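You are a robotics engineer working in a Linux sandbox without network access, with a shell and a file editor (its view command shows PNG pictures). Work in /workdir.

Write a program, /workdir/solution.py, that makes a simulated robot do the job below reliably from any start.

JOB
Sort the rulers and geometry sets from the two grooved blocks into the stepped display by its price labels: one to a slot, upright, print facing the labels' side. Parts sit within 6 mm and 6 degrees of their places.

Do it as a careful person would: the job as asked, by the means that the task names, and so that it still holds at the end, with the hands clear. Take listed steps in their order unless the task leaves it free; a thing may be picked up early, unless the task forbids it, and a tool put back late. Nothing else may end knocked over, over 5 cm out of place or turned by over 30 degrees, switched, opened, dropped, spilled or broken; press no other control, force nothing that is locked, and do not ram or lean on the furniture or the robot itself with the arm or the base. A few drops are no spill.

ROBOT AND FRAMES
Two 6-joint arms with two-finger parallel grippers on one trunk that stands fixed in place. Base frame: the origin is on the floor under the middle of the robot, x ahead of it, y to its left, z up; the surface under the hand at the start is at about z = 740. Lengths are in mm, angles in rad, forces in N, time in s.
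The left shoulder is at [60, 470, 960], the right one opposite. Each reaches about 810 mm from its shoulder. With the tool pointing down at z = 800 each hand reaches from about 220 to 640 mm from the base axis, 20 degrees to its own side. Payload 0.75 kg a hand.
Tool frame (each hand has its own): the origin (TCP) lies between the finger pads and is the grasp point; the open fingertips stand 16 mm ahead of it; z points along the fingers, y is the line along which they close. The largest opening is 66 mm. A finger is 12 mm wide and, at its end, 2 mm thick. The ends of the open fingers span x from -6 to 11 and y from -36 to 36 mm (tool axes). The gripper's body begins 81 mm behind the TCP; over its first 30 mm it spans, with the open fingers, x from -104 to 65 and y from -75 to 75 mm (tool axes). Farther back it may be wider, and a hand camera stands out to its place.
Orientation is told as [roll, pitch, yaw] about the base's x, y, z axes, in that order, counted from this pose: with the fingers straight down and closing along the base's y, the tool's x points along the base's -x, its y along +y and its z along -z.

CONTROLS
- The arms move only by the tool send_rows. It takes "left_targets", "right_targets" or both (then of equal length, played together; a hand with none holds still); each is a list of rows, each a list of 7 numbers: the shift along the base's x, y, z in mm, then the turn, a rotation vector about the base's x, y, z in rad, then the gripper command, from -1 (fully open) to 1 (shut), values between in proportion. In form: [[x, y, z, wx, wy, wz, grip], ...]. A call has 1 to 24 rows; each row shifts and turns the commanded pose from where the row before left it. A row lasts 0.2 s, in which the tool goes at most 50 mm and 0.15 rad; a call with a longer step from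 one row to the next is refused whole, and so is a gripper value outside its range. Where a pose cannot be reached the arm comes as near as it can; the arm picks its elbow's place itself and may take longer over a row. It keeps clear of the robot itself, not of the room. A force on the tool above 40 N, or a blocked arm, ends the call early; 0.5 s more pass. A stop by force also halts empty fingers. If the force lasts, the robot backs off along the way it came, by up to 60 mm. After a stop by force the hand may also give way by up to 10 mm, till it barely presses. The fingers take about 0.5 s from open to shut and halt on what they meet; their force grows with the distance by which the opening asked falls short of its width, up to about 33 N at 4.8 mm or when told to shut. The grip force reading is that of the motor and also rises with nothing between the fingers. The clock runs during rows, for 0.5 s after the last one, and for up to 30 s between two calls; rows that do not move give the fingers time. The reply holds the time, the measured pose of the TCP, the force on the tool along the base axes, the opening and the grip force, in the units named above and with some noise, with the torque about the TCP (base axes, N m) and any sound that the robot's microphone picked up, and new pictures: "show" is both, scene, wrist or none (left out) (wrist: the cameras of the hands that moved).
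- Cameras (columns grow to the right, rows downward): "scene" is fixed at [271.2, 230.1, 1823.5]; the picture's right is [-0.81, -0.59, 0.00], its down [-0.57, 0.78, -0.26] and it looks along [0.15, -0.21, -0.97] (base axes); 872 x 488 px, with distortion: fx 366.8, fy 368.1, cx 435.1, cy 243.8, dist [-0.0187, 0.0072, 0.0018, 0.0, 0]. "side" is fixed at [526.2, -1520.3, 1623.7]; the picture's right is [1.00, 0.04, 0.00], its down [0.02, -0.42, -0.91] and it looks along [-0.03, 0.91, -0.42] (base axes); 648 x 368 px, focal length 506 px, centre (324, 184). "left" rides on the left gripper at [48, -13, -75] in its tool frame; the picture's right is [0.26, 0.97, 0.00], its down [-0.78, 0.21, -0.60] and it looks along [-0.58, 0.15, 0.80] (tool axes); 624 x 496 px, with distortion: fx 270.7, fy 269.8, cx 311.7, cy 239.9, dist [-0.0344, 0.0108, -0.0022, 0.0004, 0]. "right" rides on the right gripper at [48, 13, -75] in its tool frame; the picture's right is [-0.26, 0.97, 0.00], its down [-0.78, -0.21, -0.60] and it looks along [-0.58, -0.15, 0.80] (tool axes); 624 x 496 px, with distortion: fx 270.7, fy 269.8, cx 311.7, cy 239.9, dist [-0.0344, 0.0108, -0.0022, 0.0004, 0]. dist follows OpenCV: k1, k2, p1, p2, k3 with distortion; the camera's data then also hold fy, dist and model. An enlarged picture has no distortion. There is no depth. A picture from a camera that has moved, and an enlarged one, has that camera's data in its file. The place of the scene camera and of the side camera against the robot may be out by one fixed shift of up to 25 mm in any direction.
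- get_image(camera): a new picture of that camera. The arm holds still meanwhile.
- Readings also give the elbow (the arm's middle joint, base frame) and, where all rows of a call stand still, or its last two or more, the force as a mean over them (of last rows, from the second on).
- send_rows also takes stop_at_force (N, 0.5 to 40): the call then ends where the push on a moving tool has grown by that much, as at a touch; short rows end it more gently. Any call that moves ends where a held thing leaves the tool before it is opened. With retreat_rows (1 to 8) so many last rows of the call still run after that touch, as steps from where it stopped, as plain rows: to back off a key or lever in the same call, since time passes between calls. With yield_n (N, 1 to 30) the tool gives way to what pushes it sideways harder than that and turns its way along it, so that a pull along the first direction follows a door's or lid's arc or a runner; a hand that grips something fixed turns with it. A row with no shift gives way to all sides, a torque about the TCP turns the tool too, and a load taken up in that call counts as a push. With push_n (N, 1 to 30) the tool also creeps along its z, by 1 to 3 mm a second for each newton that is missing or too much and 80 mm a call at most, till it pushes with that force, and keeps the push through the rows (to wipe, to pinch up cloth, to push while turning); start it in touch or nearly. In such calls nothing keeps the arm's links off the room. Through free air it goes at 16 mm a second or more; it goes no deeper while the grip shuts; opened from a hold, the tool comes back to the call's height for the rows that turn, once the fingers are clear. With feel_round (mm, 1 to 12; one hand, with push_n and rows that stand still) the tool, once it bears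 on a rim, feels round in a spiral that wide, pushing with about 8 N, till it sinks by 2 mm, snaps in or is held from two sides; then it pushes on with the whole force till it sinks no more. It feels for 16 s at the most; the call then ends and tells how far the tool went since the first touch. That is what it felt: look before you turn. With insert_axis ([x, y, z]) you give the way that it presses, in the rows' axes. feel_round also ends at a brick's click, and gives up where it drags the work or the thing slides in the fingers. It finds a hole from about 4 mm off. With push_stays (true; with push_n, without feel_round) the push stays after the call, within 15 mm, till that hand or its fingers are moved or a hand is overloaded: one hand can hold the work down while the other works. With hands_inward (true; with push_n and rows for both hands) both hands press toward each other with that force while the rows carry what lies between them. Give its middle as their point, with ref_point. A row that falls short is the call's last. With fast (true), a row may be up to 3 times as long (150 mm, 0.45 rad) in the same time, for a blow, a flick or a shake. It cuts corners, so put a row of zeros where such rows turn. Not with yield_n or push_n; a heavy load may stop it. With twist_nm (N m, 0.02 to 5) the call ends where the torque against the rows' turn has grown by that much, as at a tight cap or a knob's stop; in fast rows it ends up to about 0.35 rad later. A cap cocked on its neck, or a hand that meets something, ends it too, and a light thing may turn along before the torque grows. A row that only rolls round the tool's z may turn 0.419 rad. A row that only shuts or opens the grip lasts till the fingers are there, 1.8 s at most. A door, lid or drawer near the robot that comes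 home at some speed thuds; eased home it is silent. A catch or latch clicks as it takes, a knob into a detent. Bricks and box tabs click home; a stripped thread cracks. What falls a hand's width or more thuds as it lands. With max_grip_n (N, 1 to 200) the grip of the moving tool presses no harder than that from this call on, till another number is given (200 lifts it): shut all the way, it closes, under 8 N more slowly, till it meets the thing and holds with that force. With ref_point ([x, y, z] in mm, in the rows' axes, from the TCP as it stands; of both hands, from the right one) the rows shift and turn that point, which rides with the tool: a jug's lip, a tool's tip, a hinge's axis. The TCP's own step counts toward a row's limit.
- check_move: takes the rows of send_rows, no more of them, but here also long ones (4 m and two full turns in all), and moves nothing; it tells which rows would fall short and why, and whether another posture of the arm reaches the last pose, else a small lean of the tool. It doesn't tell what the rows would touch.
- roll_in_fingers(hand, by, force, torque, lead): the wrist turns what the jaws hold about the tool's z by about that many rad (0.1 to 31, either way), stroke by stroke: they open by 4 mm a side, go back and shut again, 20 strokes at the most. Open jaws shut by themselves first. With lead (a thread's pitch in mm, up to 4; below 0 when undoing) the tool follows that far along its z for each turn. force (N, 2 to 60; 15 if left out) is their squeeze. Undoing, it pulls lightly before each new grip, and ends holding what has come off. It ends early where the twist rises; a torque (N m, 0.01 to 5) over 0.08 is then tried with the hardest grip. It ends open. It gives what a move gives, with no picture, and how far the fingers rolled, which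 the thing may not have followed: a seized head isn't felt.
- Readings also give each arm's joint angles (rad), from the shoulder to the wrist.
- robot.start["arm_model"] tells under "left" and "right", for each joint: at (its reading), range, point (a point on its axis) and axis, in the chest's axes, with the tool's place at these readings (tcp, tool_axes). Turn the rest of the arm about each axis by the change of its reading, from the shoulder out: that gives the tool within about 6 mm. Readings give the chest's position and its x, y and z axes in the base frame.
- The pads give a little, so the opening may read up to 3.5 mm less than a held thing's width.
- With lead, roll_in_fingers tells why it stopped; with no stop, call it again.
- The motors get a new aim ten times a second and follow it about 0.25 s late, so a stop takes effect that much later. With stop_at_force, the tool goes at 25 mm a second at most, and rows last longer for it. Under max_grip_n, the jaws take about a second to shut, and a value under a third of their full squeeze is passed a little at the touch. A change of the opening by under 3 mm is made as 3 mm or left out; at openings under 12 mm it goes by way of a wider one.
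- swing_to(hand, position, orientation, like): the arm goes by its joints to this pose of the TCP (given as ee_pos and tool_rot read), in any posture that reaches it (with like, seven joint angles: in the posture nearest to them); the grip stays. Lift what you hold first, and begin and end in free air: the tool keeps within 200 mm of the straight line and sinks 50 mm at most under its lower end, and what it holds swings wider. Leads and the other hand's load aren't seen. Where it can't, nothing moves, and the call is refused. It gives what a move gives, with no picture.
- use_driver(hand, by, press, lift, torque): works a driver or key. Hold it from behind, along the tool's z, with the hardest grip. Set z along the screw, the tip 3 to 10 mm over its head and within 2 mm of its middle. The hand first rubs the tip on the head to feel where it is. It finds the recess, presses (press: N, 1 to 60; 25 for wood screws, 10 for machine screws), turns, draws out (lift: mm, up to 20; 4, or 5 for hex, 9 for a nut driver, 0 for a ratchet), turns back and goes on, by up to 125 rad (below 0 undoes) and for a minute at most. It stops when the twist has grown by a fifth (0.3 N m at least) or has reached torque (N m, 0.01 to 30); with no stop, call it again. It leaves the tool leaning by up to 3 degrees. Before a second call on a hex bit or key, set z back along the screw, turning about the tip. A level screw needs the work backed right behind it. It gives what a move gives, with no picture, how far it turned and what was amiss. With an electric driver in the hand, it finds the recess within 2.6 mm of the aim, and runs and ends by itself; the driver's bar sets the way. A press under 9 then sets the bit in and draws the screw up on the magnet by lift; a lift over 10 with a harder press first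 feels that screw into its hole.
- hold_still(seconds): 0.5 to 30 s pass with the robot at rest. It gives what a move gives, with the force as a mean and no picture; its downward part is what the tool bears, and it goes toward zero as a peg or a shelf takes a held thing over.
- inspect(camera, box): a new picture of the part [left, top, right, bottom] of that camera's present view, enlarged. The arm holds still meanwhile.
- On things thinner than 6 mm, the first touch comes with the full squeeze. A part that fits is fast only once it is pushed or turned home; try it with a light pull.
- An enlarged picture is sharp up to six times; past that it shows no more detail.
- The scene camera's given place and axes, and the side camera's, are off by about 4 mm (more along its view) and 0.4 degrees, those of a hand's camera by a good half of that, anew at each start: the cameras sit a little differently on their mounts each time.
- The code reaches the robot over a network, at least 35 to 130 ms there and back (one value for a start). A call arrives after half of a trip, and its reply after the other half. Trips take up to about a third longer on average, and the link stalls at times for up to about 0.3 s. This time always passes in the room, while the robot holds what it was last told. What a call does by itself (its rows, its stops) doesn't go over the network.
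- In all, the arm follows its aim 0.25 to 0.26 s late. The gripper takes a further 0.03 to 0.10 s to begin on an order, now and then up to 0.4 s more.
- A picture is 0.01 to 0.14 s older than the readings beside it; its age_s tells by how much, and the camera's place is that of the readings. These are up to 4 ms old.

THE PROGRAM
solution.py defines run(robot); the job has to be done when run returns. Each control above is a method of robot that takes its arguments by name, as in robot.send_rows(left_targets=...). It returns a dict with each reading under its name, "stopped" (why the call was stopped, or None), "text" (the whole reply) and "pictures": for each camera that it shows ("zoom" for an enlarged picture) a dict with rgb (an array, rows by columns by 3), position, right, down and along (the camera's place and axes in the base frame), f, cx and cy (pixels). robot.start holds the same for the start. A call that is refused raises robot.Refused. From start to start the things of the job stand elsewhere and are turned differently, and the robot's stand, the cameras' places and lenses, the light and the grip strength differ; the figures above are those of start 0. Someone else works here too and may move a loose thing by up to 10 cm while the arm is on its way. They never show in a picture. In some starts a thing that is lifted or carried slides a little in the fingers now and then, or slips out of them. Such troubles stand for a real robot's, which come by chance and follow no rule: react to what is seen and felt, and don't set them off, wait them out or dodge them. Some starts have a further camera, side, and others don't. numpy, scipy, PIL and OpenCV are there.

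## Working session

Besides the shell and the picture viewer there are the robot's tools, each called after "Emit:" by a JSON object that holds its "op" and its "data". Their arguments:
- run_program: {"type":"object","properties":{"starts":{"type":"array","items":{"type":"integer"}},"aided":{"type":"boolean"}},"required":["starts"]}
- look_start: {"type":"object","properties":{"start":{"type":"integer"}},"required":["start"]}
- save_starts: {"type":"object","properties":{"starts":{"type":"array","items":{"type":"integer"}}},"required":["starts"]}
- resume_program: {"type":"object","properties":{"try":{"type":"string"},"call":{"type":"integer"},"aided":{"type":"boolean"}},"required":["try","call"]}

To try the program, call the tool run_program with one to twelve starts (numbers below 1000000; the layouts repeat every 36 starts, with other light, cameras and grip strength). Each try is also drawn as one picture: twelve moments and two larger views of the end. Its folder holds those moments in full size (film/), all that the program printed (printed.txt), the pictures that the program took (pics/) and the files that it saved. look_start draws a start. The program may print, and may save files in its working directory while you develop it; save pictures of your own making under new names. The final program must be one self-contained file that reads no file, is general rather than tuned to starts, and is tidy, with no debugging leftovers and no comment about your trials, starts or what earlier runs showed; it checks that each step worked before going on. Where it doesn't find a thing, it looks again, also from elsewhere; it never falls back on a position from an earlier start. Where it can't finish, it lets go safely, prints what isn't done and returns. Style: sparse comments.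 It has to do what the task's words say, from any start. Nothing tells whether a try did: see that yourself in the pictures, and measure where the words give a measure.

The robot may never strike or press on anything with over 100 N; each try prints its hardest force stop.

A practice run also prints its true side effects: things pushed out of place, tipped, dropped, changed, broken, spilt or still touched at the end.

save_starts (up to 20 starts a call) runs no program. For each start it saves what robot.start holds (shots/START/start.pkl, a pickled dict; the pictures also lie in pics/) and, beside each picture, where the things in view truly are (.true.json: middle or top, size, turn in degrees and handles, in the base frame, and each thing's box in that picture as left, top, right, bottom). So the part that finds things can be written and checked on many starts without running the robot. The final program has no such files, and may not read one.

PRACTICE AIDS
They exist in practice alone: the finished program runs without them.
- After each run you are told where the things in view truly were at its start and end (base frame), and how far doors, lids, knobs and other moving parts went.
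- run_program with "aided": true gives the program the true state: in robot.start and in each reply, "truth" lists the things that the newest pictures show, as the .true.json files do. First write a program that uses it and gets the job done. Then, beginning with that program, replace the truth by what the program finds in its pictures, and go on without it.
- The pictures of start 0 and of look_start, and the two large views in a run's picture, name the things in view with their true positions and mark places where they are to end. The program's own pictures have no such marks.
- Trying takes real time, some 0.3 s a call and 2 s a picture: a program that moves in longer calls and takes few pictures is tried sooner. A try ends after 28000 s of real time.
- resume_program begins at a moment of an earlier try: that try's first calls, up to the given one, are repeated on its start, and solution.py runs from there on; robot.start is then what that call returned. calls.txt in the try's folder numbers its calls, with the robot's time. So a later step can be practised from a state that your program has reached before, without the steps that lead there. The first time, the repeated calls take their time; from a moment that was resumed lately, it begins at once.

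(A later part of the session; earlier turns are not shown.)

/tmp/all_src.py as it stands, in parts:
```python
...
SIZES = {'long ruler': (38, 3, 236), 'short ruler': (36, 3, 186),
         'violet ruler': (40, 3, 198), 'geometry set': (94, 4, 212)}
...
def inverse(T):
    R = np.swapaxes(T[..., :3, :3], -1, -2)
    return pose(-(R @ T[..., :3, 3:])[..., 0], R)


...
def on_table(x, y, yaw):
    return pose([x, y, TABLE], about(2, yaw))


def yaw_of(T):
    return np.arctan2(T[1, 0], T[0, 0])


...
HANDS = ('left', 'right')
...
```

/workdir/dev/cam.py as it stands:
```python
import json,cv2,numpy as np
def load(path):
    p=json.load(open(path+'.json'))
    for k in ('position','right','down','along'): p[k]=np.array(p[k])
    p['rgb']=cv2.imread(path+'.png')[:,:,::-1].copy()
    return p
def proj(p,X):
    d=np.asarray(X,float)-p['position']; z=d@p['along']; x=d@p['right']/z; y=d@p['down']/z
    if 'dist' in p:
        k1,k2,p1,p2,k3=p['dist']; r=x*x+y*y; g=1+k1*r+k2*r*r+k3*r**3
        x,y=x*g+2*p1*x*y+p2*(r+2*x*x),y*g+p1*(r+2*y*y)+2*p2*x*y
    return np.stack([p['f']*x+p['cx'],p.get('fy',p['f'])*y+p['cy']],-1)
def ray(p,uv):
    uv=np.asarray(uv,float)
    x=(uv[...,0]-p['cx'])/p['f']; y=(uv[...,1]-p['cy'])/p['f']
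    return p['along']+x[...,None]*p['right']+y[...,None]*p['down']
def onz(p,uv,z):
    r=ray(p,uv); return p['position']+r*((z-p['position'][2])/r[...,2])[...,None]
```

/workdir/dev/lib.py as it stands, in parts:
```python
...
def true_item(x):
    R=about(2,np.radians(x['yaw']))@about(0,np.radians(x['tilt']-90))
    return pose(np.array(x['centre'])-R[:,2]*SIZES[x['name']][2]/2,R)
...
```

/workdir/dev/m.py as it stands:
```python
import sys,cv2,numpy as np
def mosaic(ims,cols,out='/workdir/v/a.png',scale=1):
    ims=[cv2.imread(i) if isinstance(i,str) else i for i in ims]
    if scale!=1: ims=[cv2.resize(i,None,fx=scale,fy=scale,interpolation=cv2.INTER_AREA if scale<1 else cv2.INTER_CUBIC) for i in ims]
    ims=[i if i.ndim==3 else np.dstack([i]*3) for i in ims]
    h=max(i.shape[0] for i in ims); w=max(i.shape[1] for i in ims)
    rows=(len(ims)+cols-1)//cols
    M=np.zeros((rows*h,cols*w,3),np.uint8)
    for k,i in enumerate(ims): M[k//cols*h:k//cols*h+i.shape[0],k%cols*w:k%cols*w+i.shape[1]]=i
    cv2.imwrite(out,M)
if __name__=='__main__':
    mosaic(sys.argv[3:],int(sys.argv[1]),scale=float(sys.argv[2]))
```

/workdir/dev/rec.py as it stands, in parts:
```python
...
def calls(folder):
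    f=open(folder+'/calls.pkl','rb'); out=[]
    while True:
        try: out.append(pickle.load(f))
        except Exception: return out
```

```bash
cd /workdir/dev; cat p7_job.py lib.py mock.py atlas.py stub_job.txt t13.py
```

```text
# ---------------------------------------------------------------- the job

HOVER = 24.0


class Job:
    def __init__(self, robot):
        self.world = World(robot)
        self.eyes = Eyes(self.world)
        self.plan = None

    def grip(self, arm, item):
        arm.open_to(0)
        log('grip', arm.hand, arm.opening)
        if not 0.8 < arm.opening < 5:
            raise Trouble(f'the {item.kind} is not between the fingers')
        self.world.hand_to(item, arm.hand)
        # The pads centre the item and square it up.
        pad = apply(inverse(item.local), PAD) * [1, 0, 1]
        normal = item.local[:3, 1] * np.sign(item.local[1, 1])
        R = turn(np.cross(normal, [0, 1, 0])) @ item.local[:3, :3]
        item.local = pose(PAD - R @ pad, R)

    def pick(self, item, hold):
        world, (hand, g), block = self.world, HOLDS[hold], item.holder
        arm, standing = world.arms[hand], world.pose(item)
        at = standing @ GRASPS[item.kind][g]
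        arm.open_to(PICK_OPENING)
        world.go(hand, backed(at), [at])
        arm.glide(backed(at, 30))
        if self.eyes.edge_count(self.eyes.imagined(hand), block) > 70:
            self.eyes.observe(hand, block)
            standing = world.pose(item)
            at = standing @ GRASPS[item.kind][g]
        log('arrived', arm.glide(at, 11))
        self.grip(arm, item)
        straight = upright(standing) @ inverse(item.local)
        arm.glide(shifted(straight, 8 * UP), 8, 3)
        arm.glide(shifted(straight, LIFT * UP), 13, 3)
        self.world.calibration.loosen(block, 0.7)

    def hand_over(self, item, old, new):
        world, (giving, a), (taking, b) = self.world, HOLDS[old], HOLDS[new]
        giver, taker, G = world.arms[giving], world.arms[taking], GRASPS[item.kind]
        stations, costs = STATIONS[item.kind], self.plan.stations[item.kind][[old, new]].sum(0)
        qs = [posture(hand, stations @ G[g])[0] for hand, g in (HOLDS[old], HOLDS[new])]
        costs = costs + sum(np.linalg.norm((q - arm.posture) * LEVER, axis=1) for q, arm in zip(qs, (giver, taker))) / 3000
        costs += 0.3 * (1 - stations[:, 2, 2])
        for k in np.argsort(costs)[:np.isfinite(costs).sum()]:
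            bodies = [arm_balls(hand, q[k], body_balls(hand)) for hand, q in zip((giving, taking), qs)]
            if ball_gaps(*bodies[0], bodies[1][0][0], bodies[1][1])[0] > 20:
                break
        else:
            raise Trouble('there is no place to pass the item on')
        log('station', gname(old), gname(new), stations[k][:3, 3], stations[k][:3, 2])
        world.go(giving, stations[k] @ inverse(item.local))
        taker.open_to(PASS_OPENING)
        at = world.pose(item) @ G[b]
        if not world.try_go(taking, backed(at, BACK_OFF + 15)):
            raise Trouble(f'the {taking} arm has no free way')
        self.eyes.photograph(taking, corners(*item_box(item.kind, world.pose(item), 10)))
        at = world.pose(item) @ G[b]
        taker.glide(backed(at, 40))
        log('arrived', taker.glide(at, 14, 1.0))
        self.grip(taker, item)
        giver.open_to(PASS_OPENING)
        giver.glide(backed(giver.T, BACK_OFF + 15), 20, 6)

    def watch(self, hand, item, T, taken):
        world, eyes = self.world, self.eyes
        width, _, height = SIZES[item.kind]
        points = apply(T, [[x * width / 2, 0, z * height] for x in (-1, 0, 1) for z in np.arange(0, 0.7, 0.1)])
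        was = world.arms[item.holder].q
        world.arms[item.holder].q = world.calibration.readings_for(item.holder, T @ inverse(item.local))
        poses, travel = eyes.viewpoints(hand, points.mean(0), (170, 420), (0.0, 0.9), 4000)
        scores = []
        for pose_, far in zip(poses[:80], travel):
            view = eyes.imagined(hand, pose_)
            view.balls = tuple(b[b_keep] for b, b_keep in zip(view.balls, [view.balls[1] > 2.6] * 2))
            sight = unit(view.eye - points.mean(0))
            scores.append(3 * view.sees(points, world.item_boxes()).mean() + 2 * min(abs(sight @ T[:3, 1]), 0.8)
                          + min([1] + [np.linalg.norm(sight - s) for s in taken]) * 2 - far / 3000
                          + min(eyes.edge_count(view, 'display'), 150) / 150)
        world.arms[item.holder].q = was
        log('watch', len(poses), np.round(np.sort(scores)[-1:], 1))
        if eyes.go_to_best(hand, poses, scores):
            taken.append(unit(eyes.imagined(hand).eye - points.mean(0)))
            return True

    def place(self, item, slot):
        world, hand = self.world, item.holder
        arm, width = world.arms[hand], SIZES[item.kind][0]

        def tool_at(height):
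            return shifted(world.frame('display') @ seat(slot), (SLOT_DEPTH + height) * UP) @ inverse(item.local)

        taken = []
        self.watch(OTHER[hand], item, tool_at(HOVER) @ item.local, taken)
        self.eyes.observe(OTHER[hand], 'display')
        world.go(hand, tool_at(HOVER))
        feet = apply(item.local, [[-width / 2, 0, 0], [width / 2, 0, 0]])
        arm.glide(tool_at(HOVER - 8), 8, 2, feet)
        for k in range(2):
            if k == 0 or self.watch(OTHER[hand], item, tool_at(HOVER - 8) @ item.local, taken):
                self.eyes.observe(OTHER[hand], 'display')
                self.eyes.photograph(OTHER[hand], corners(*item_box(item.kind, world.pose(item), 10)))
                log('hover', item.kind, slot, (inverse(world.frame('display') @ seat(slot)) @ world.pose(item))[:3, 3])
        stuck = 0
        for _ in range(30):
            foot = (inverse(world.frame('display') @ seat(slot)) @ world.pose(item))[:3, 3]
            height = foot[2] - SLOT_DEPTH
            log('foot', foot)
            if foot[2] < 1.5 or stuck > 2:
                break
            step = min(7 if height < -8 else 4, foot[2])
            if 0 < height < 7 and np.hypot(*foot[:2]) > 1.0:
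                step = 1.5
            arm.step_to(tool_at(height - step))
            after = (inverse(world.frame('display') @ seat(slot)) @ world.pose(item))[2, 3]
            stuck = stuck + 1 if step > 2 and foot[2] - after < 0.3 * step else 0
        self.eyes.photograph(OTHER[hand], corners(*item_box(item.kind, world.pose(item), 10)))
        if foot[2] > 12:
            raise Trouble(f'the {item.kind} does not go into its slot')
        arm.open_to(RELEASE_OPENING)
        item.holder, item.local, item.slot = 'display', seat(slot), slot
        arm.glide(backed(arm.T), 14, 4)
        world.calibration.loosen('display', 0.7)
        self.eyes.observe(OTHER[hand], 'display', whole=True)

    def run(self, limit=14):
        world, eyes = self.world, self.eyes
        eyes.map_table()
        for hand in HANDS:
            eyes.calibrate(hand)
            eyes.block_views(hand, hand + ' block', 5)
            world.park(hand)
        for name in THINGS[1:]:
            world.items += known_items(name, np.sin(yaw_of(world.frame(name))) > 0)
        world.unexplored = []
        plan = self.plan = Plan(world)
        for i, j in plan.order()[0][:limit]:
            item, slot, costs = plan.sites[i], plan.sites[j], plan.costs(plan.present())
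            holds = plan.chain(item.kind, costs[i], costs[j])
            log('MOVE', item.kind, i, slot, [gname(h) for h in holds])
            self.pick(item, holds[0])
            for old, new in zip(holds, holds[1:]):
                self.hand_over(item, old, new)
            self.place(item, slot)
import glob,os,json,pickle,time,sys
_src=''.join(open(f).read() for f in sorted(glob.glob('/workdir/dev/p[0-9]_*.py')))
open('/tmp/all_src.py','w').write(_src)
exec(compile(_src,'/tmp/all_src.py','exec'))
from m import mosaic
from cam import load
np.set_printoptions(suppress=True,precision=2,linewidth=160)
def truth(s): return json.load(open(f'/workdir/shots/{s}/pics/000_scene.true.json'))['things']
def true_display(s):
    D=[t for t in truth(s) if t['name']=='stepped display'][0]; return on_table(*D['centre'][:2],np.radians(D['yaw']))
def true_blocks(s):
    from fitblock import blockpose
    return [on_table(*c,y) for c,y in (blockpose(s,1),blockpose(s,-1))]
def true_item(x):
    R=about(2,np.radians(x['yaw']))@about(0,np.radians(x['tilt']-90))
    return pose(np.array(x['centre'])-R[:,2]*SIZES[x['name']][2]/2,R)
def true_items(s): return [(x['name'],true_item(x)) for x in truth(s) if x['name'] in SIZES]
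ARR={'left block':[('l',20.5,3,1),('s',50.3,2,1),('v',-60,3,1),('l',-54.5,2,-1),('s',-49.8,0,1),('v',45.2,0,-1),('g',30,1,1)],
     'right block':[('l',-61.3,3,1),('s',-55,2,1),('l',55.2,2,1),('s',50,0,-1),('v',-40,0,1),('g',34.7,3,1),('g',-25,1,-1)]}
KN={k[0]:k for k in SIZES}
def known_items(name,flip=False):
    out=[]
    for k,x,g,f in ARR[name]:
        lean=np.radians(2.4 if k=='g' else 4.6); R=about(0,-lean)@about(2,0 if f>0 else np.pi)
        T=pose([x,GROOVE_Y[g]-(1.0 if k=='g' else 1.5),9],R)
        out.append(Item(KN[k],name,pose(R=about(2,np.pi))@T if flip else T))
    return out
class Dummy:
    def __init__(s,n): s.start=pickle.load(open(f'/workdir/shots/{n}/start.pkl','rb'))
def true_world(n,robot=None):
    w=World(robot or Dummy(n)); C=w.calibration
    for name,T in zip(THINGS,[true_display(n)]+true_blocks(n)): C.put(name,T,1)
    w.items=known_items('left block')+known_items('right block'); w.unexplored=[]
    w.sign=sign_box(pickle.load(open('/workdir/dev/signs.pkl','rb'))[n],w.frame('display')); w.left_wall=max(600,w.frame('left block')[1,3]+235)
    return w
def gname(k):
    h,g=HOLDS[k]; G=GRASPS['long ruler'][g]; return f"{h[0].upper()}{np.degrees(np.arctan2(-G[0,2],-G[2,2])):.0f}/{(G[:3,:3]@PAD+G[:3,3])[2]-236:.0f}{'f' if g%2 else ''}"
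LOG={'f':None,'rec':None}
def log(*a):
    if LOG['f'] is None: return
    r=LOG['rec']
    with np.printoptions(precision=1): print(r.n if r else '',*a,file=LOG['f'],flush=True)
def begin(robot):
    from rec import Rec
    r=Rec(robot); LOG.update(f=open('log.txt','w'),rec=r); return r
# dev: record every view with the state of the world
VIEWS=[]
def state(w): return dict(things={n:w.frame(n) for n in THINGS},tools={h:w.frame(h) for h in HANDS},items=[(i.kind,i.holder,w.pose(i),i.slot) for i in w.items],fixed=w.fixed_boxes() if w.sign is not None else [])
def dump(kind,view,w,**k):
    if LOG['f'] is None: return
    with open('views.pkl','ab') as f: pickle.dump(dict(what=kind,n=LOG['rec'].n,pic=LOG.get('pic',-1),camera=view.camera,T=view.T,given=view.given,balls=view.balls,**state(w),**k),f)
if 'Eyes' in globals():
    _ph,_ma=Eyes.photograph,Eyes.match
    def _photograph(s,*a,**k):
        v=_ph(s,*a,**k); LOG['pic']=v.pic=LOG.get('pic',-1)+1; dump('photo',v,s.world,caller=sys._getframe(1).f_code.co_name+'/'+sys._getframe(2).f_code.co_name); return v
    def _match(s,v,thing,*a,**k):
        r=_ma(s,v,thing,*a,**k); dump('match',v,s.world,thing=thing,ok=r,of=v.pic); return r
    Eyes.photograph,Eyes.match=_photograph,_match
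def picture(f):
    j=json.load(open(f[:-4]+'.json')); j=j.get('camera',j) if isinstance(j.get('camera'),dict) else j
    return j
def pic_files(folder): return sorted(glob.glob(folder+'/pics/*.png'),key=lambda f:int(os.path.basename(f).split('_')[0]))
def run_pics(folder): return [f[:-4] for f in pic_files(folder) if not os.path.basename(f).startswith('000_')]
class Replay:
    class Refused(Exception): pass
    def __init__(s,folder):
        from rec import calls
        s.C=calls(folder); s.k=0; s.P=run_pics(folder); s.start=dict(s.C[0][3],pictures={c:load(f'{folder}/pics/000_{c}') for c in ('scene','left','right')})
    def __getattr__(s,name):
        def g(**kw):
            s.k+=1
            if s.k>=len(s.C): raise EOFError
            n,nm,k,r,dt,note=s.C[s.k]; assert nm==name,(s.k,nm,name); r=dict(r)
            if name in('get_image','inspect'): r['pictures']={'zoom' if name=='inspect' else kw['camera']:load(s.P.pop(0))}
            return r
        return g
def views(folder):
    """dumped records; each with its View (.T as estimated)"""
    f=open(folder+'/views.pkl','rb'); P=run_pics(folder); out=[]
    while True:
        try: d=pickle.load(f)
        except Exception: break
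        if d['what']=='photo': d['file']=P[d['pic']]; d['ok']=None; out.append(d)
        elif d['what']=='match': out[d['of']].update({k:v for k,v in d.items() if k not in('what','n','pic')})
    return out
def view_of(d):
    v=View(load(d['file']),d['balls']); v.T=d['T']; v.camera=d['camera']; return v
# kinematic stand-in with joint offsets and dead bands; vision is replaced by the truth plus noise
import lib
from lib import *
class Mock:
    class Refused(Exception): pass
    def __init__(s,n):
        s.n=n; s.start=pickle.load(open(f'/workdir/shots/{n}/start.pkl','rb')); s.t=0; s.rng=np.random.default_rng(n); s.pics=0; s.calls=0
        s.q={h:np.delete(s.start[h+'_joint angles'],2) for h in HANDS}; s.cmd={h:forward(h,s.q[h]) for h in HANDS}
        s.off={h:s.rng.normal(size=6)*[.015,.004,.004,.035,.02,.035] for h in HANDS}; s.open={h:66. for h in HANDS}
        s.things=dict(zip(THINGS,[true_display(n)]+true_blocks(n))); s.cam_err=pose(s.rng.normal(size=3)*8,turn(s.rng.normal(size=3)*.005))
    def reply(s):
        r=dict(s.start,time_s=s.t,pictures={},stopped=None)
        for h in HANDS:
            T=forward(h,s.q[h]); r[h+'_ee_pos']=list(T[:3,3]); r[h+'_tool_rot']=list(Rotation.from_matrix(T[:3,:3]@TOOL_DOWN).as_euler('xyz'))
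            r[h+'_joint angles']=list(np.insert(s.q[h],2,0)); r[h+'_opening']=s.open[h]
            tau=.8-120*(posture(h,s.cmd[h])[0]-s.q[h])[1]+s.rng.normal()*.3
            d=np.cross(about(2,-SIDE[h]*s.q[h][0])[:,1],(links(h,s.q[h])[1]-shoulder(h))/1000); r[h+'_force']=list(tau*d/(d@d))
        return r
    def send_rows(s,**kw):
        s.calls+=1
        for h in HANDS:
            assert len(kw.get(h+'_targets',[]))<=24
            for r in kw.get(h+'_targets',[]):
                assert np.linalg.norm(r[:3])<=50 and np.linalg.norm(r[3:6])<=.15 and abs(r[6])<=1
                s.cmd[h]=pose(s.cmd[h][:3,3]+r[:3],turn(r[3:6])@s.cmd[h][:3,:3]); s.t+=.2
                qc=posture(h,s.cmd[h])[0]
                if stretch(h,s.cmd[h])>605.8: s.cmd[h]=forward(h,qc)
                s.q[h]=np.clip(s.q[h],qc-DEAD_BAND*1.05,qc+DEAD_BAND*1.05); s.open[h]=max(1.7,33*(1-r[6]))
        s.t+=.65; return s.reply()
    def get_image(s,camera):
        s.pics+=1; s.t+=1.6; p=dict(s.start['pictures'][camera])
        if camera in HANDS:
            T=forward(camera,s.q[camera])@CAMERA_MOUNT[camera]; p.update(position=T[:3,3],right=T[:3,0],down=T[:3,1],along=T[:3,2])
        return dict(pictures={camera:p})
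    def inspect(s,camera,box): return dict(pictures={'zoom':s.get_image(camera)['pictures'][camera]})
    def true_camera(s,view):
        return forward(view.camera,s.q[view.camera]+s.off[view.camera])@CAMERA_MOUNT[view.camera] if view.camera in HANDS else view.given@s.cam_err
def patch(m):
    def locate_camera(view,shape,T,reach=30,boxes=()):
        if len(visible_edges(view,shape,T,boxes)[0])<40: return None
        true=min((X for k,X in m.things.items() if shape in k),key=lambda X:gap(X,T)[0])
        if shape=='block' and gap(true,T)[1]>2: true=true@pose(R=about(2,np.pi))
        view.T=nudged(T@inverse(true)@m.true_camera(view),m.rng.normal(size=6)*[.2,.2,.2,5e-4,5e-4,5e-4]); return np.diag([.1]*3+[3e-4]*3)**2
    lib.locate_camera=locate_camera
    lib.search_display=lambda v,lift=1: shifted(m.things['display'],[5,3,0]); lib.search_blocks=lambda v,lift=1:[m.things[k] for k in THINGS[1:]]
if __name__=='__main__':
    import traceback; os.makedirs('/tmp/mk',exist_ok=True); os.chdir('/tmp/mk')
    for n in sys.argv[1:]:
        m=Mock(int(n)); patch(m); t=time.time(); job=Job(begin(m))
        try: job.run()
        except Trouble as e: print(n,'TROUBLE',e,[f.name for f in traceback.extract_tb(e.__traceback__)])
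        print(n,'placed',sum(i.slot is not None for i in job.world.items),'sim',round(m.t),'calls',m.calls,'pics',m.pics,'cpu',round(time.time()-t),flush=True); os.system(f'cp log.txt log{n}.txt')
from lib import *
def rect(v,kind,T,res=.5,pad=6):
    w,_,h=SIZES[kind]; xs=np.arange(-w/2-pad,w/2+pad+.01,res); zs=np.arange(h+pad,-pad-.01,-res)
    im,ok=v.flat(v.rgb,T@pose(R=about(0,np.pi/2)),xs,zs); return im*ok[...,None]
def candidates(folders):
    out=[]
    for f in folders:
        for d in views('/workdir/runs/'+f):
            if d['camera']=='scene' or not d['items']: continue
            v=View(dict(load(d['file']),rgb=np.zeros((496,624,3))),d['balls']); v.T=d['T']
            for k,(kind,holder,T,slot) in enumerate(d['items']):
                if holder=='display': continue
                w,_,h=SIZES[kind]; pts=apply(T,[[x*w/2,0,z*h] for x in(-.8,0,.8) for z in np.linspace(.02,.98,10)])
                keep=d['balls'][1]>2.6; v.balls=(d['balls'][0][keep],d['balls'][1][keep])
                boxes=[item_box(a,c) for j,(a,b,c,_) in enumerate(d['items']) if j!=k]+d['fixed'][8:]
                vis=v.sees(pts,boxes).mean(); s=unit(v.eye-pts.mean(0))@T[:3,1]
                out.append((vis**3*abs(s)**.7*min(v.scale(pts.mean(0)),2.5),kind,'F' if s<0 else 'B',d,T,holder))
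    return sorted(out,key=lambda o:-o[0])
if __name__=='__main__':
    C=candidates(sys.argv[2:]); ims=[]
    for kind in SIZES:
        if kind[0] not in sys.argv[1]: continue
        for side in 'FB':
            for sc,k,s,d,T,holder in [c for c in C if c[1]==kind and c[2]==side][:2 if kind[0]=='g' else 3]:
                im=rect(view_of(d),kind,T,.33)[...,::-1]; im=np.ascontiguousarray(np.clip(im*1.3,0,255).astype(np.uint8)); im=cv2.copyMakeBorder(im,760-len(im),0,0,2,0)
                cv2.putText(im,f'{side}{sc:.1f}',(2,14),0,.5,(0,255,255)); ims.append(im)
    cv2.imwrite('/workdir/v/a.png',np.hstack(ims))
import sys,traceback; sys.path.insert(0,'/workdir/dev')
from lib import *
def run(robot):
    job=Job(begin(robot))
    try: job.run(LIMIT)
    except Exception as e: log(traceback.format_exc()); print(repr(e))
LIMIT=5
from lib import *
for s in map(int,sys.argv[1:]) if sys.argv[1:] else range(26):
    w=true_world(s); t=time.time(); P=Plan(w); t1=time.time(); moves,cost=P.order(); t2=time.time()
    pres=P.present(); out=[]
    for i,j in moves:
        c=P.costs(pres); ch=P.chain(P.kinds[i],c[i],c[j]); pres[[i,j]]=False,True
        out.append(f"{P.kinds[i][0]}{P.sites[j][1]}"+''.join(HOLDS[k][0][0].upper() for k in ch))
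    c=P.costs(np.zeros(28,bool))
    print(s,len(moves),round(cost),f'{t1-t:.1f} {t2-t1:.1f}',' '.join(out),'| none:',[(P.kinds[k][0],k) for k in range(28) if np.isinf(c[k].min())])
```

View /workdir/start0/pics/000_scene.png

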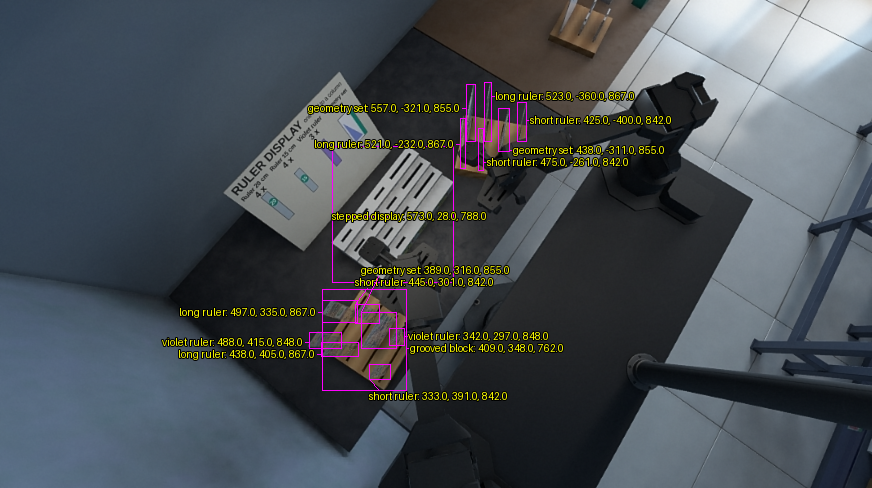

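```bash
cd /workdir/runs; ls; ls 013_start10 | head -30; cat 013_start10/printed.txt | head; tail -c 1500 013_start10/log.txt; cat ../dev/rec.py
```

```text
003_start10
004_start10
005_start0
005_start12
005_start3
005_start5
006_start10
007_start10
008_start10
009_start10
009_start12
009_start5
010_start10
010_start12
010_start5
011_start10
011_start12
011_start5
012_start10
013_start10
013_start13
014_start10
calls.pkl
calls.txt
film
film.png
log.txt
pics
printed.txt
solution.py
views.pkl
Trouble('the left arm was stopped: stopped in row 2 (left hand): the force on the tool passed its limit at 40 N (the readings are from after the stop); the commanded pose is now the measured one')
 36.1]
323 drive left 2 [-0.2 -0.2  1.9] [ 1. -3. -2. -1.  1.  0.] 24 58
323 foot [ 0.1  0.8 36.5]
324 drive left 2 [-0.3  0.7  4. ] [-2. -6. -2.  3.  3. -1.] 24 84
324 foot [ 0.1  0.9 36.5]
325 drive left 2 [1.  0.  3.6] [-2. -6.  0.  5. -6. -1.] 24 95
325 foot [ 1.5  3.4 36.1]
326 drive left 2 [ 0.4 -0.2  1.8] [-1. -6.  6.  4. -9. -1.] 24 89
326 foot [ 1.3  2.3 36.4]
327 drive left 2 [-0.9 -0.6  1.3] [ 3. -3. -2. -4.  2.  4.] 24 87
327 foot [-0.2 -0.5 36.3]
328 drive left 2 [-0.5 -0.6  3.9] [  3.  -0. -14.  -4.  12.   8.] 24 108
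328 foot [-0.3 -0.2 36.1]
329 drive left 2 [ 2.6 -0.3  4. ] [ -4.   1. -11.   7.  -1.  -2.] 24 117
329 foot [ 2.1  4.9 36.1]
330 Traceback (most recent call last):
  File "solution.py", line 5, in run
    try: job.run(LIMIT)
         ~~~~~~~^^^^^^^
  File "/tmp/all_src.py", line 1479, in run
    self.place(item, slot)
    ~~~~~~~~~~^^^^^^^^^^^^
  File "/tmp/all_src.py", line 1449, in place
    arm.step_to(tool_at(height - step))
    ~~~~~~~~~~~^^^^^^^^^^^^^^^^^^^^^^^^
  File "/tmp/all_src.py", line 858, in step_to
    self.drive(self.calibration.readings_for(self.hand, way))
    ~~~~~~~~~~^^^^^^^^^^^^^^^^^^^^^^^^^^^^^^^^^^^^^^^^^^^^^^^
  File "/tmp/all_src.py", line 839, in drive
    raise Trouble(f"the {self.hand} arm was stopped: {reply['stopped']}")
lib.Trouble: the left arm was stopped: stopped in row 2 (left hand): the force on the tool passed its limit at 40 N (the readings are from after the stop); the commanded pose is now the measured one

# dev only: logs every call and reply (without pictures)
import pickle,time
class Rec:
    def __init__(s,robot):
        s._r=robot; s.start=robot.start; s.Refused=robot.Refused; s._f=open('calls.pkl','wb'); s.n=0; s.note=''
        s._put('start',{},robot.start,0)
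    def _put(s,name,kw,r,dt):
        d={k:v for k,v in r.items() if k not in('pictures','text')}
        pickle.dump((s.n,name,kw,d,dt,s.note),s._f); s._f.flush()
    def __getattr__(s,name):
        f=getattr(s._r,name)
        def g(**kw):
            t=time.time(); r=f(**kw); s.n+=1; s._put(name,kw,r,time.time()-t); return r
        return g
def calls(folder):
    f=open(folder+'/calls.pkl','rb'); out=[]
    while True:
        try: out.append(pickle.load(f))
        except Exception: return out
```

```bash
cd /workdir; python - <<'E'
import json
j=json.load(open('shots/0/pics/000_scene.true.json'))
print(j.keys())
for t in j['things'][:5]: print(t)
for k in j:
    if k!='things': print(k,str(j[k])[:1500])
E
```

```text
dict_keys(['time_s', 'things'])
{'name': 'stepped display', 'centre': [573.0, 28.0, 788.0], 'size': [360.0, 168.0, 97.0], 'yaw': -88.0, 'tilt': 0, 'foot_top_z': [740.0, 837.0], 'box': [332, 146, 453, 282]}
{'name': 'long ruler', 'centre': [521.0, -232.0, 867.0], 'size': [38.0, 236.0, 3.0], 'yaw': -65.0, 'tilt': 85, 'foot_top_z': [749.0, 984.0], 'box': [460, 118, 465, 168]}
{'name': 'short ruler', 'centre': [475.0, -261.0, 842.0], 'size': [36.0, 186.0, 3.0], 'yaw': -65.0, 'tilt': 85, 'foot_top_z': [749.0, 935.0], 'box': [478, 128, 483, 170]}
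{'name': 'long ruler', 'centre': [523.0, -360.0, 867.0], 'size': [38.0, 236.0, 3.0], 'yaw': -65.0, 'tilt': 85, 'foot_top_z': [749.0, 984.0], 'box': [484, 82, 491, 141]}
{'name': 'short ruler', 'centre': [425.0, -400.0, 842.0], 'size': [36.0, 186.0, 3.0], 'yaw': 115.0, 'tilt': 95, 'foot_top_z': [749.0, 935.0], 'box': [517, 102, 526, 141]}
time_s 0.0
```

```bash
cd /workdir/dev; python atlas.py vg 013_start10 013_start13; python -c "
import cv2; print(cv2.imread('/workdir/v/a.png').shape)"
```

```text
(760, 2256, 3)
```

View /workdir/v/a.png

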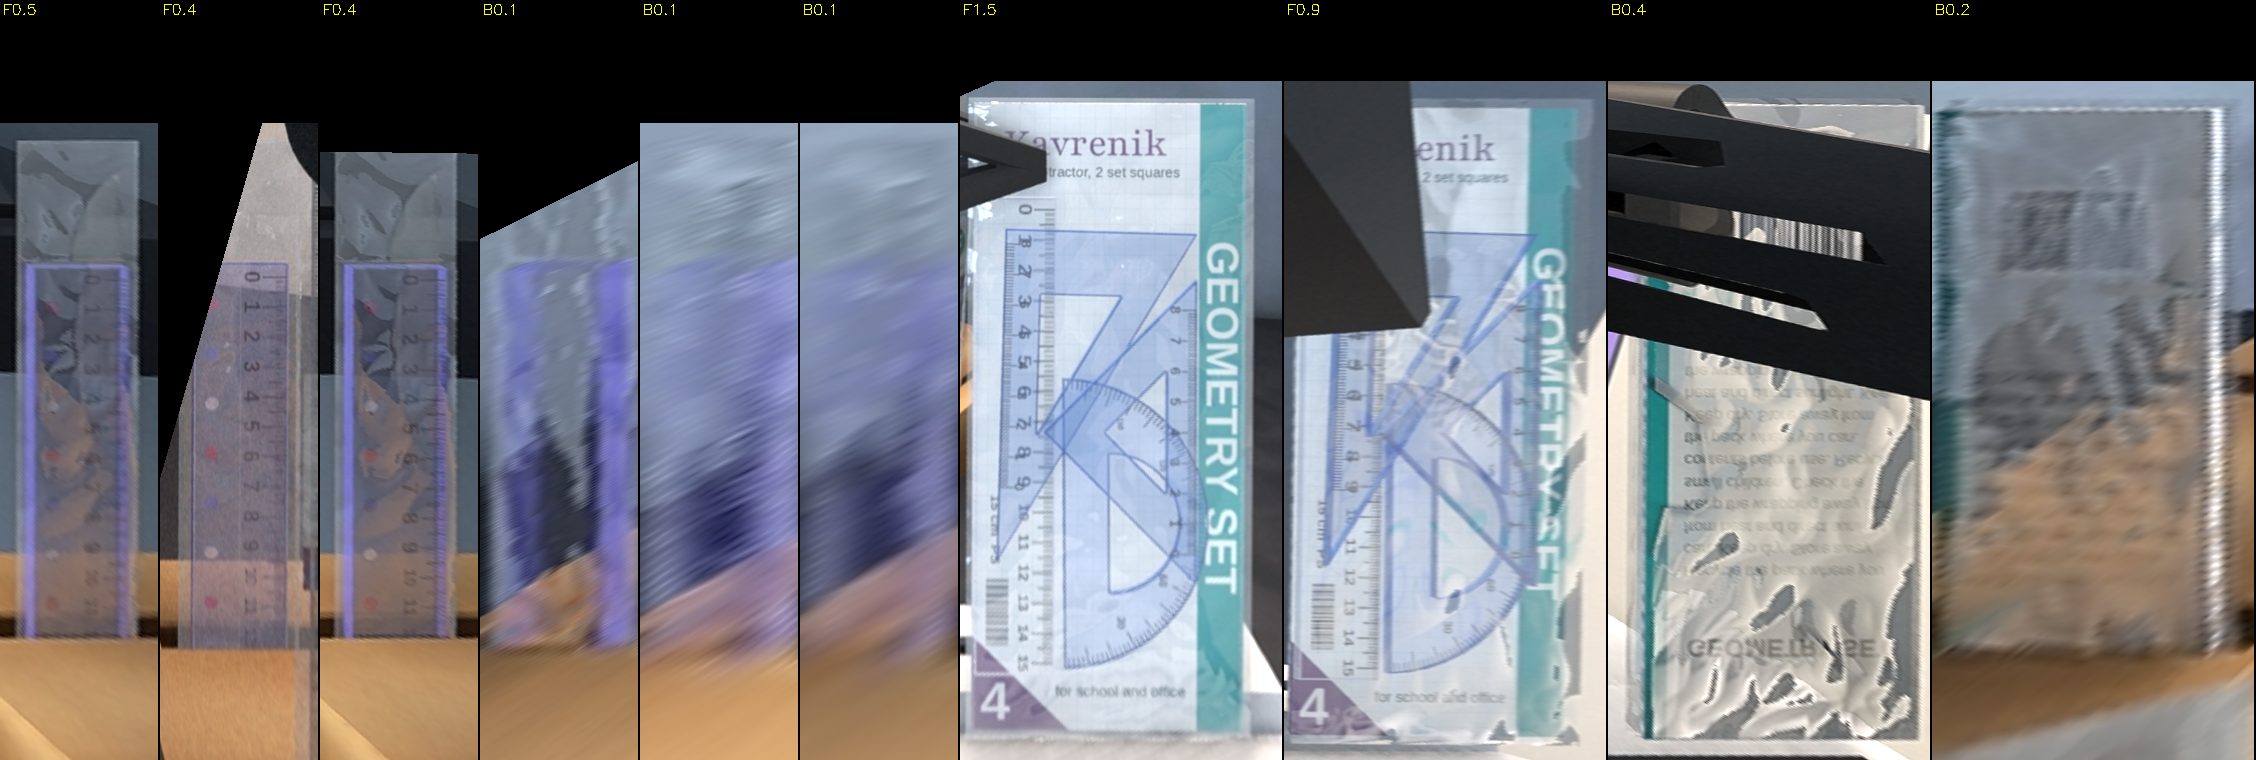

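```bash
cd /workdir/dev; python - <<'E'
from lib import *
from rec import calls
for f in ('013_start10','013_start13','014_start10'):
    C=calls('/workdir/runs/'+f); last={}
    tr=[(c[0],c[3]['truth']) for c in C if c[3].get('truth')]
    print(f,len(C),len(tr))
    D=None; seen={}
    for n,t in tr:
        t=t['things'] if isinstance(t,dict) else t
        for x in t:
            if x['name']=='stepped display': D=on_table(*x['centre'][:2],np.radians(x['yaw']))
        for x in t:
            if x['name'] in SIZES and D is not None:
                L=inverse(D)@true_item(x)
                if abs(L[0,3])<180 and abs(L[1,3])<84 and L[2,3]<60: seen[(x['name'],round(L[1,3]/21))]=(n,L[:3,3].round(1),x['tilt'],x['yaw'],round(np.degrees(yaw_of(D))))
    for k,v in seen.items(): print('  ',k,v)
    for c in C:
        if c[1]=='send_rows':
            for h in HANDS:
                r=c[2].get(h+'_targets')
                if r and r[0][6]==1 and not any(r[0][:6]): print('   grip',c[0],h,c[3][h+'_opening'],c[3][h+'_gripper_force'],end=';')
    print()
E
```

```text
013_start10 331 331
   ('long ruler', -3) (330, array([-139.2,  -64.4,    8. ]), 90, -96.0, -97)
   ('short ruler', -3) (330, array([-63.8, -63.2,   8. ]), 90, -97.0, -97)
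   ('short ruler', 1) (330, array([-64. ,  20.4,  38. ]), 90, -97.0, -97)
   ('short ruler', 3) (330, array([-64.1,  62.7,  53. ]), 90, -97.0, -97)
   grip 66 left 1.7 32.6;   grip 114 left 1.7 33.1;   grip 163 left 1.7 33.2;   grip 213 right 1.7 33.1;   grip 237 left 1.7 32.7;   grip 286 left 1.7 33.1;
013_start13 188 188
   ('geometry set', 1) (187, array([116.2,  22. ,  38. ]), 90, 8.0, 8)
   ('geometry set', -1) (187, array([115.3, -20.2,  23. ]), 90, 8.0, 8)
   grip 70 right 3.2 22.9;   grip 92 left 3.2 23.1;   grip 136 right 3.2 22.7;   grip 187 right 0.2 22.5;
014_start10 133 133
   grip 4 left 0.0 25.3;   grip 8 left 0.0 25.5;   grip 10 left 0.0 3.7;   grip 11 left 0.0 3.7;
```

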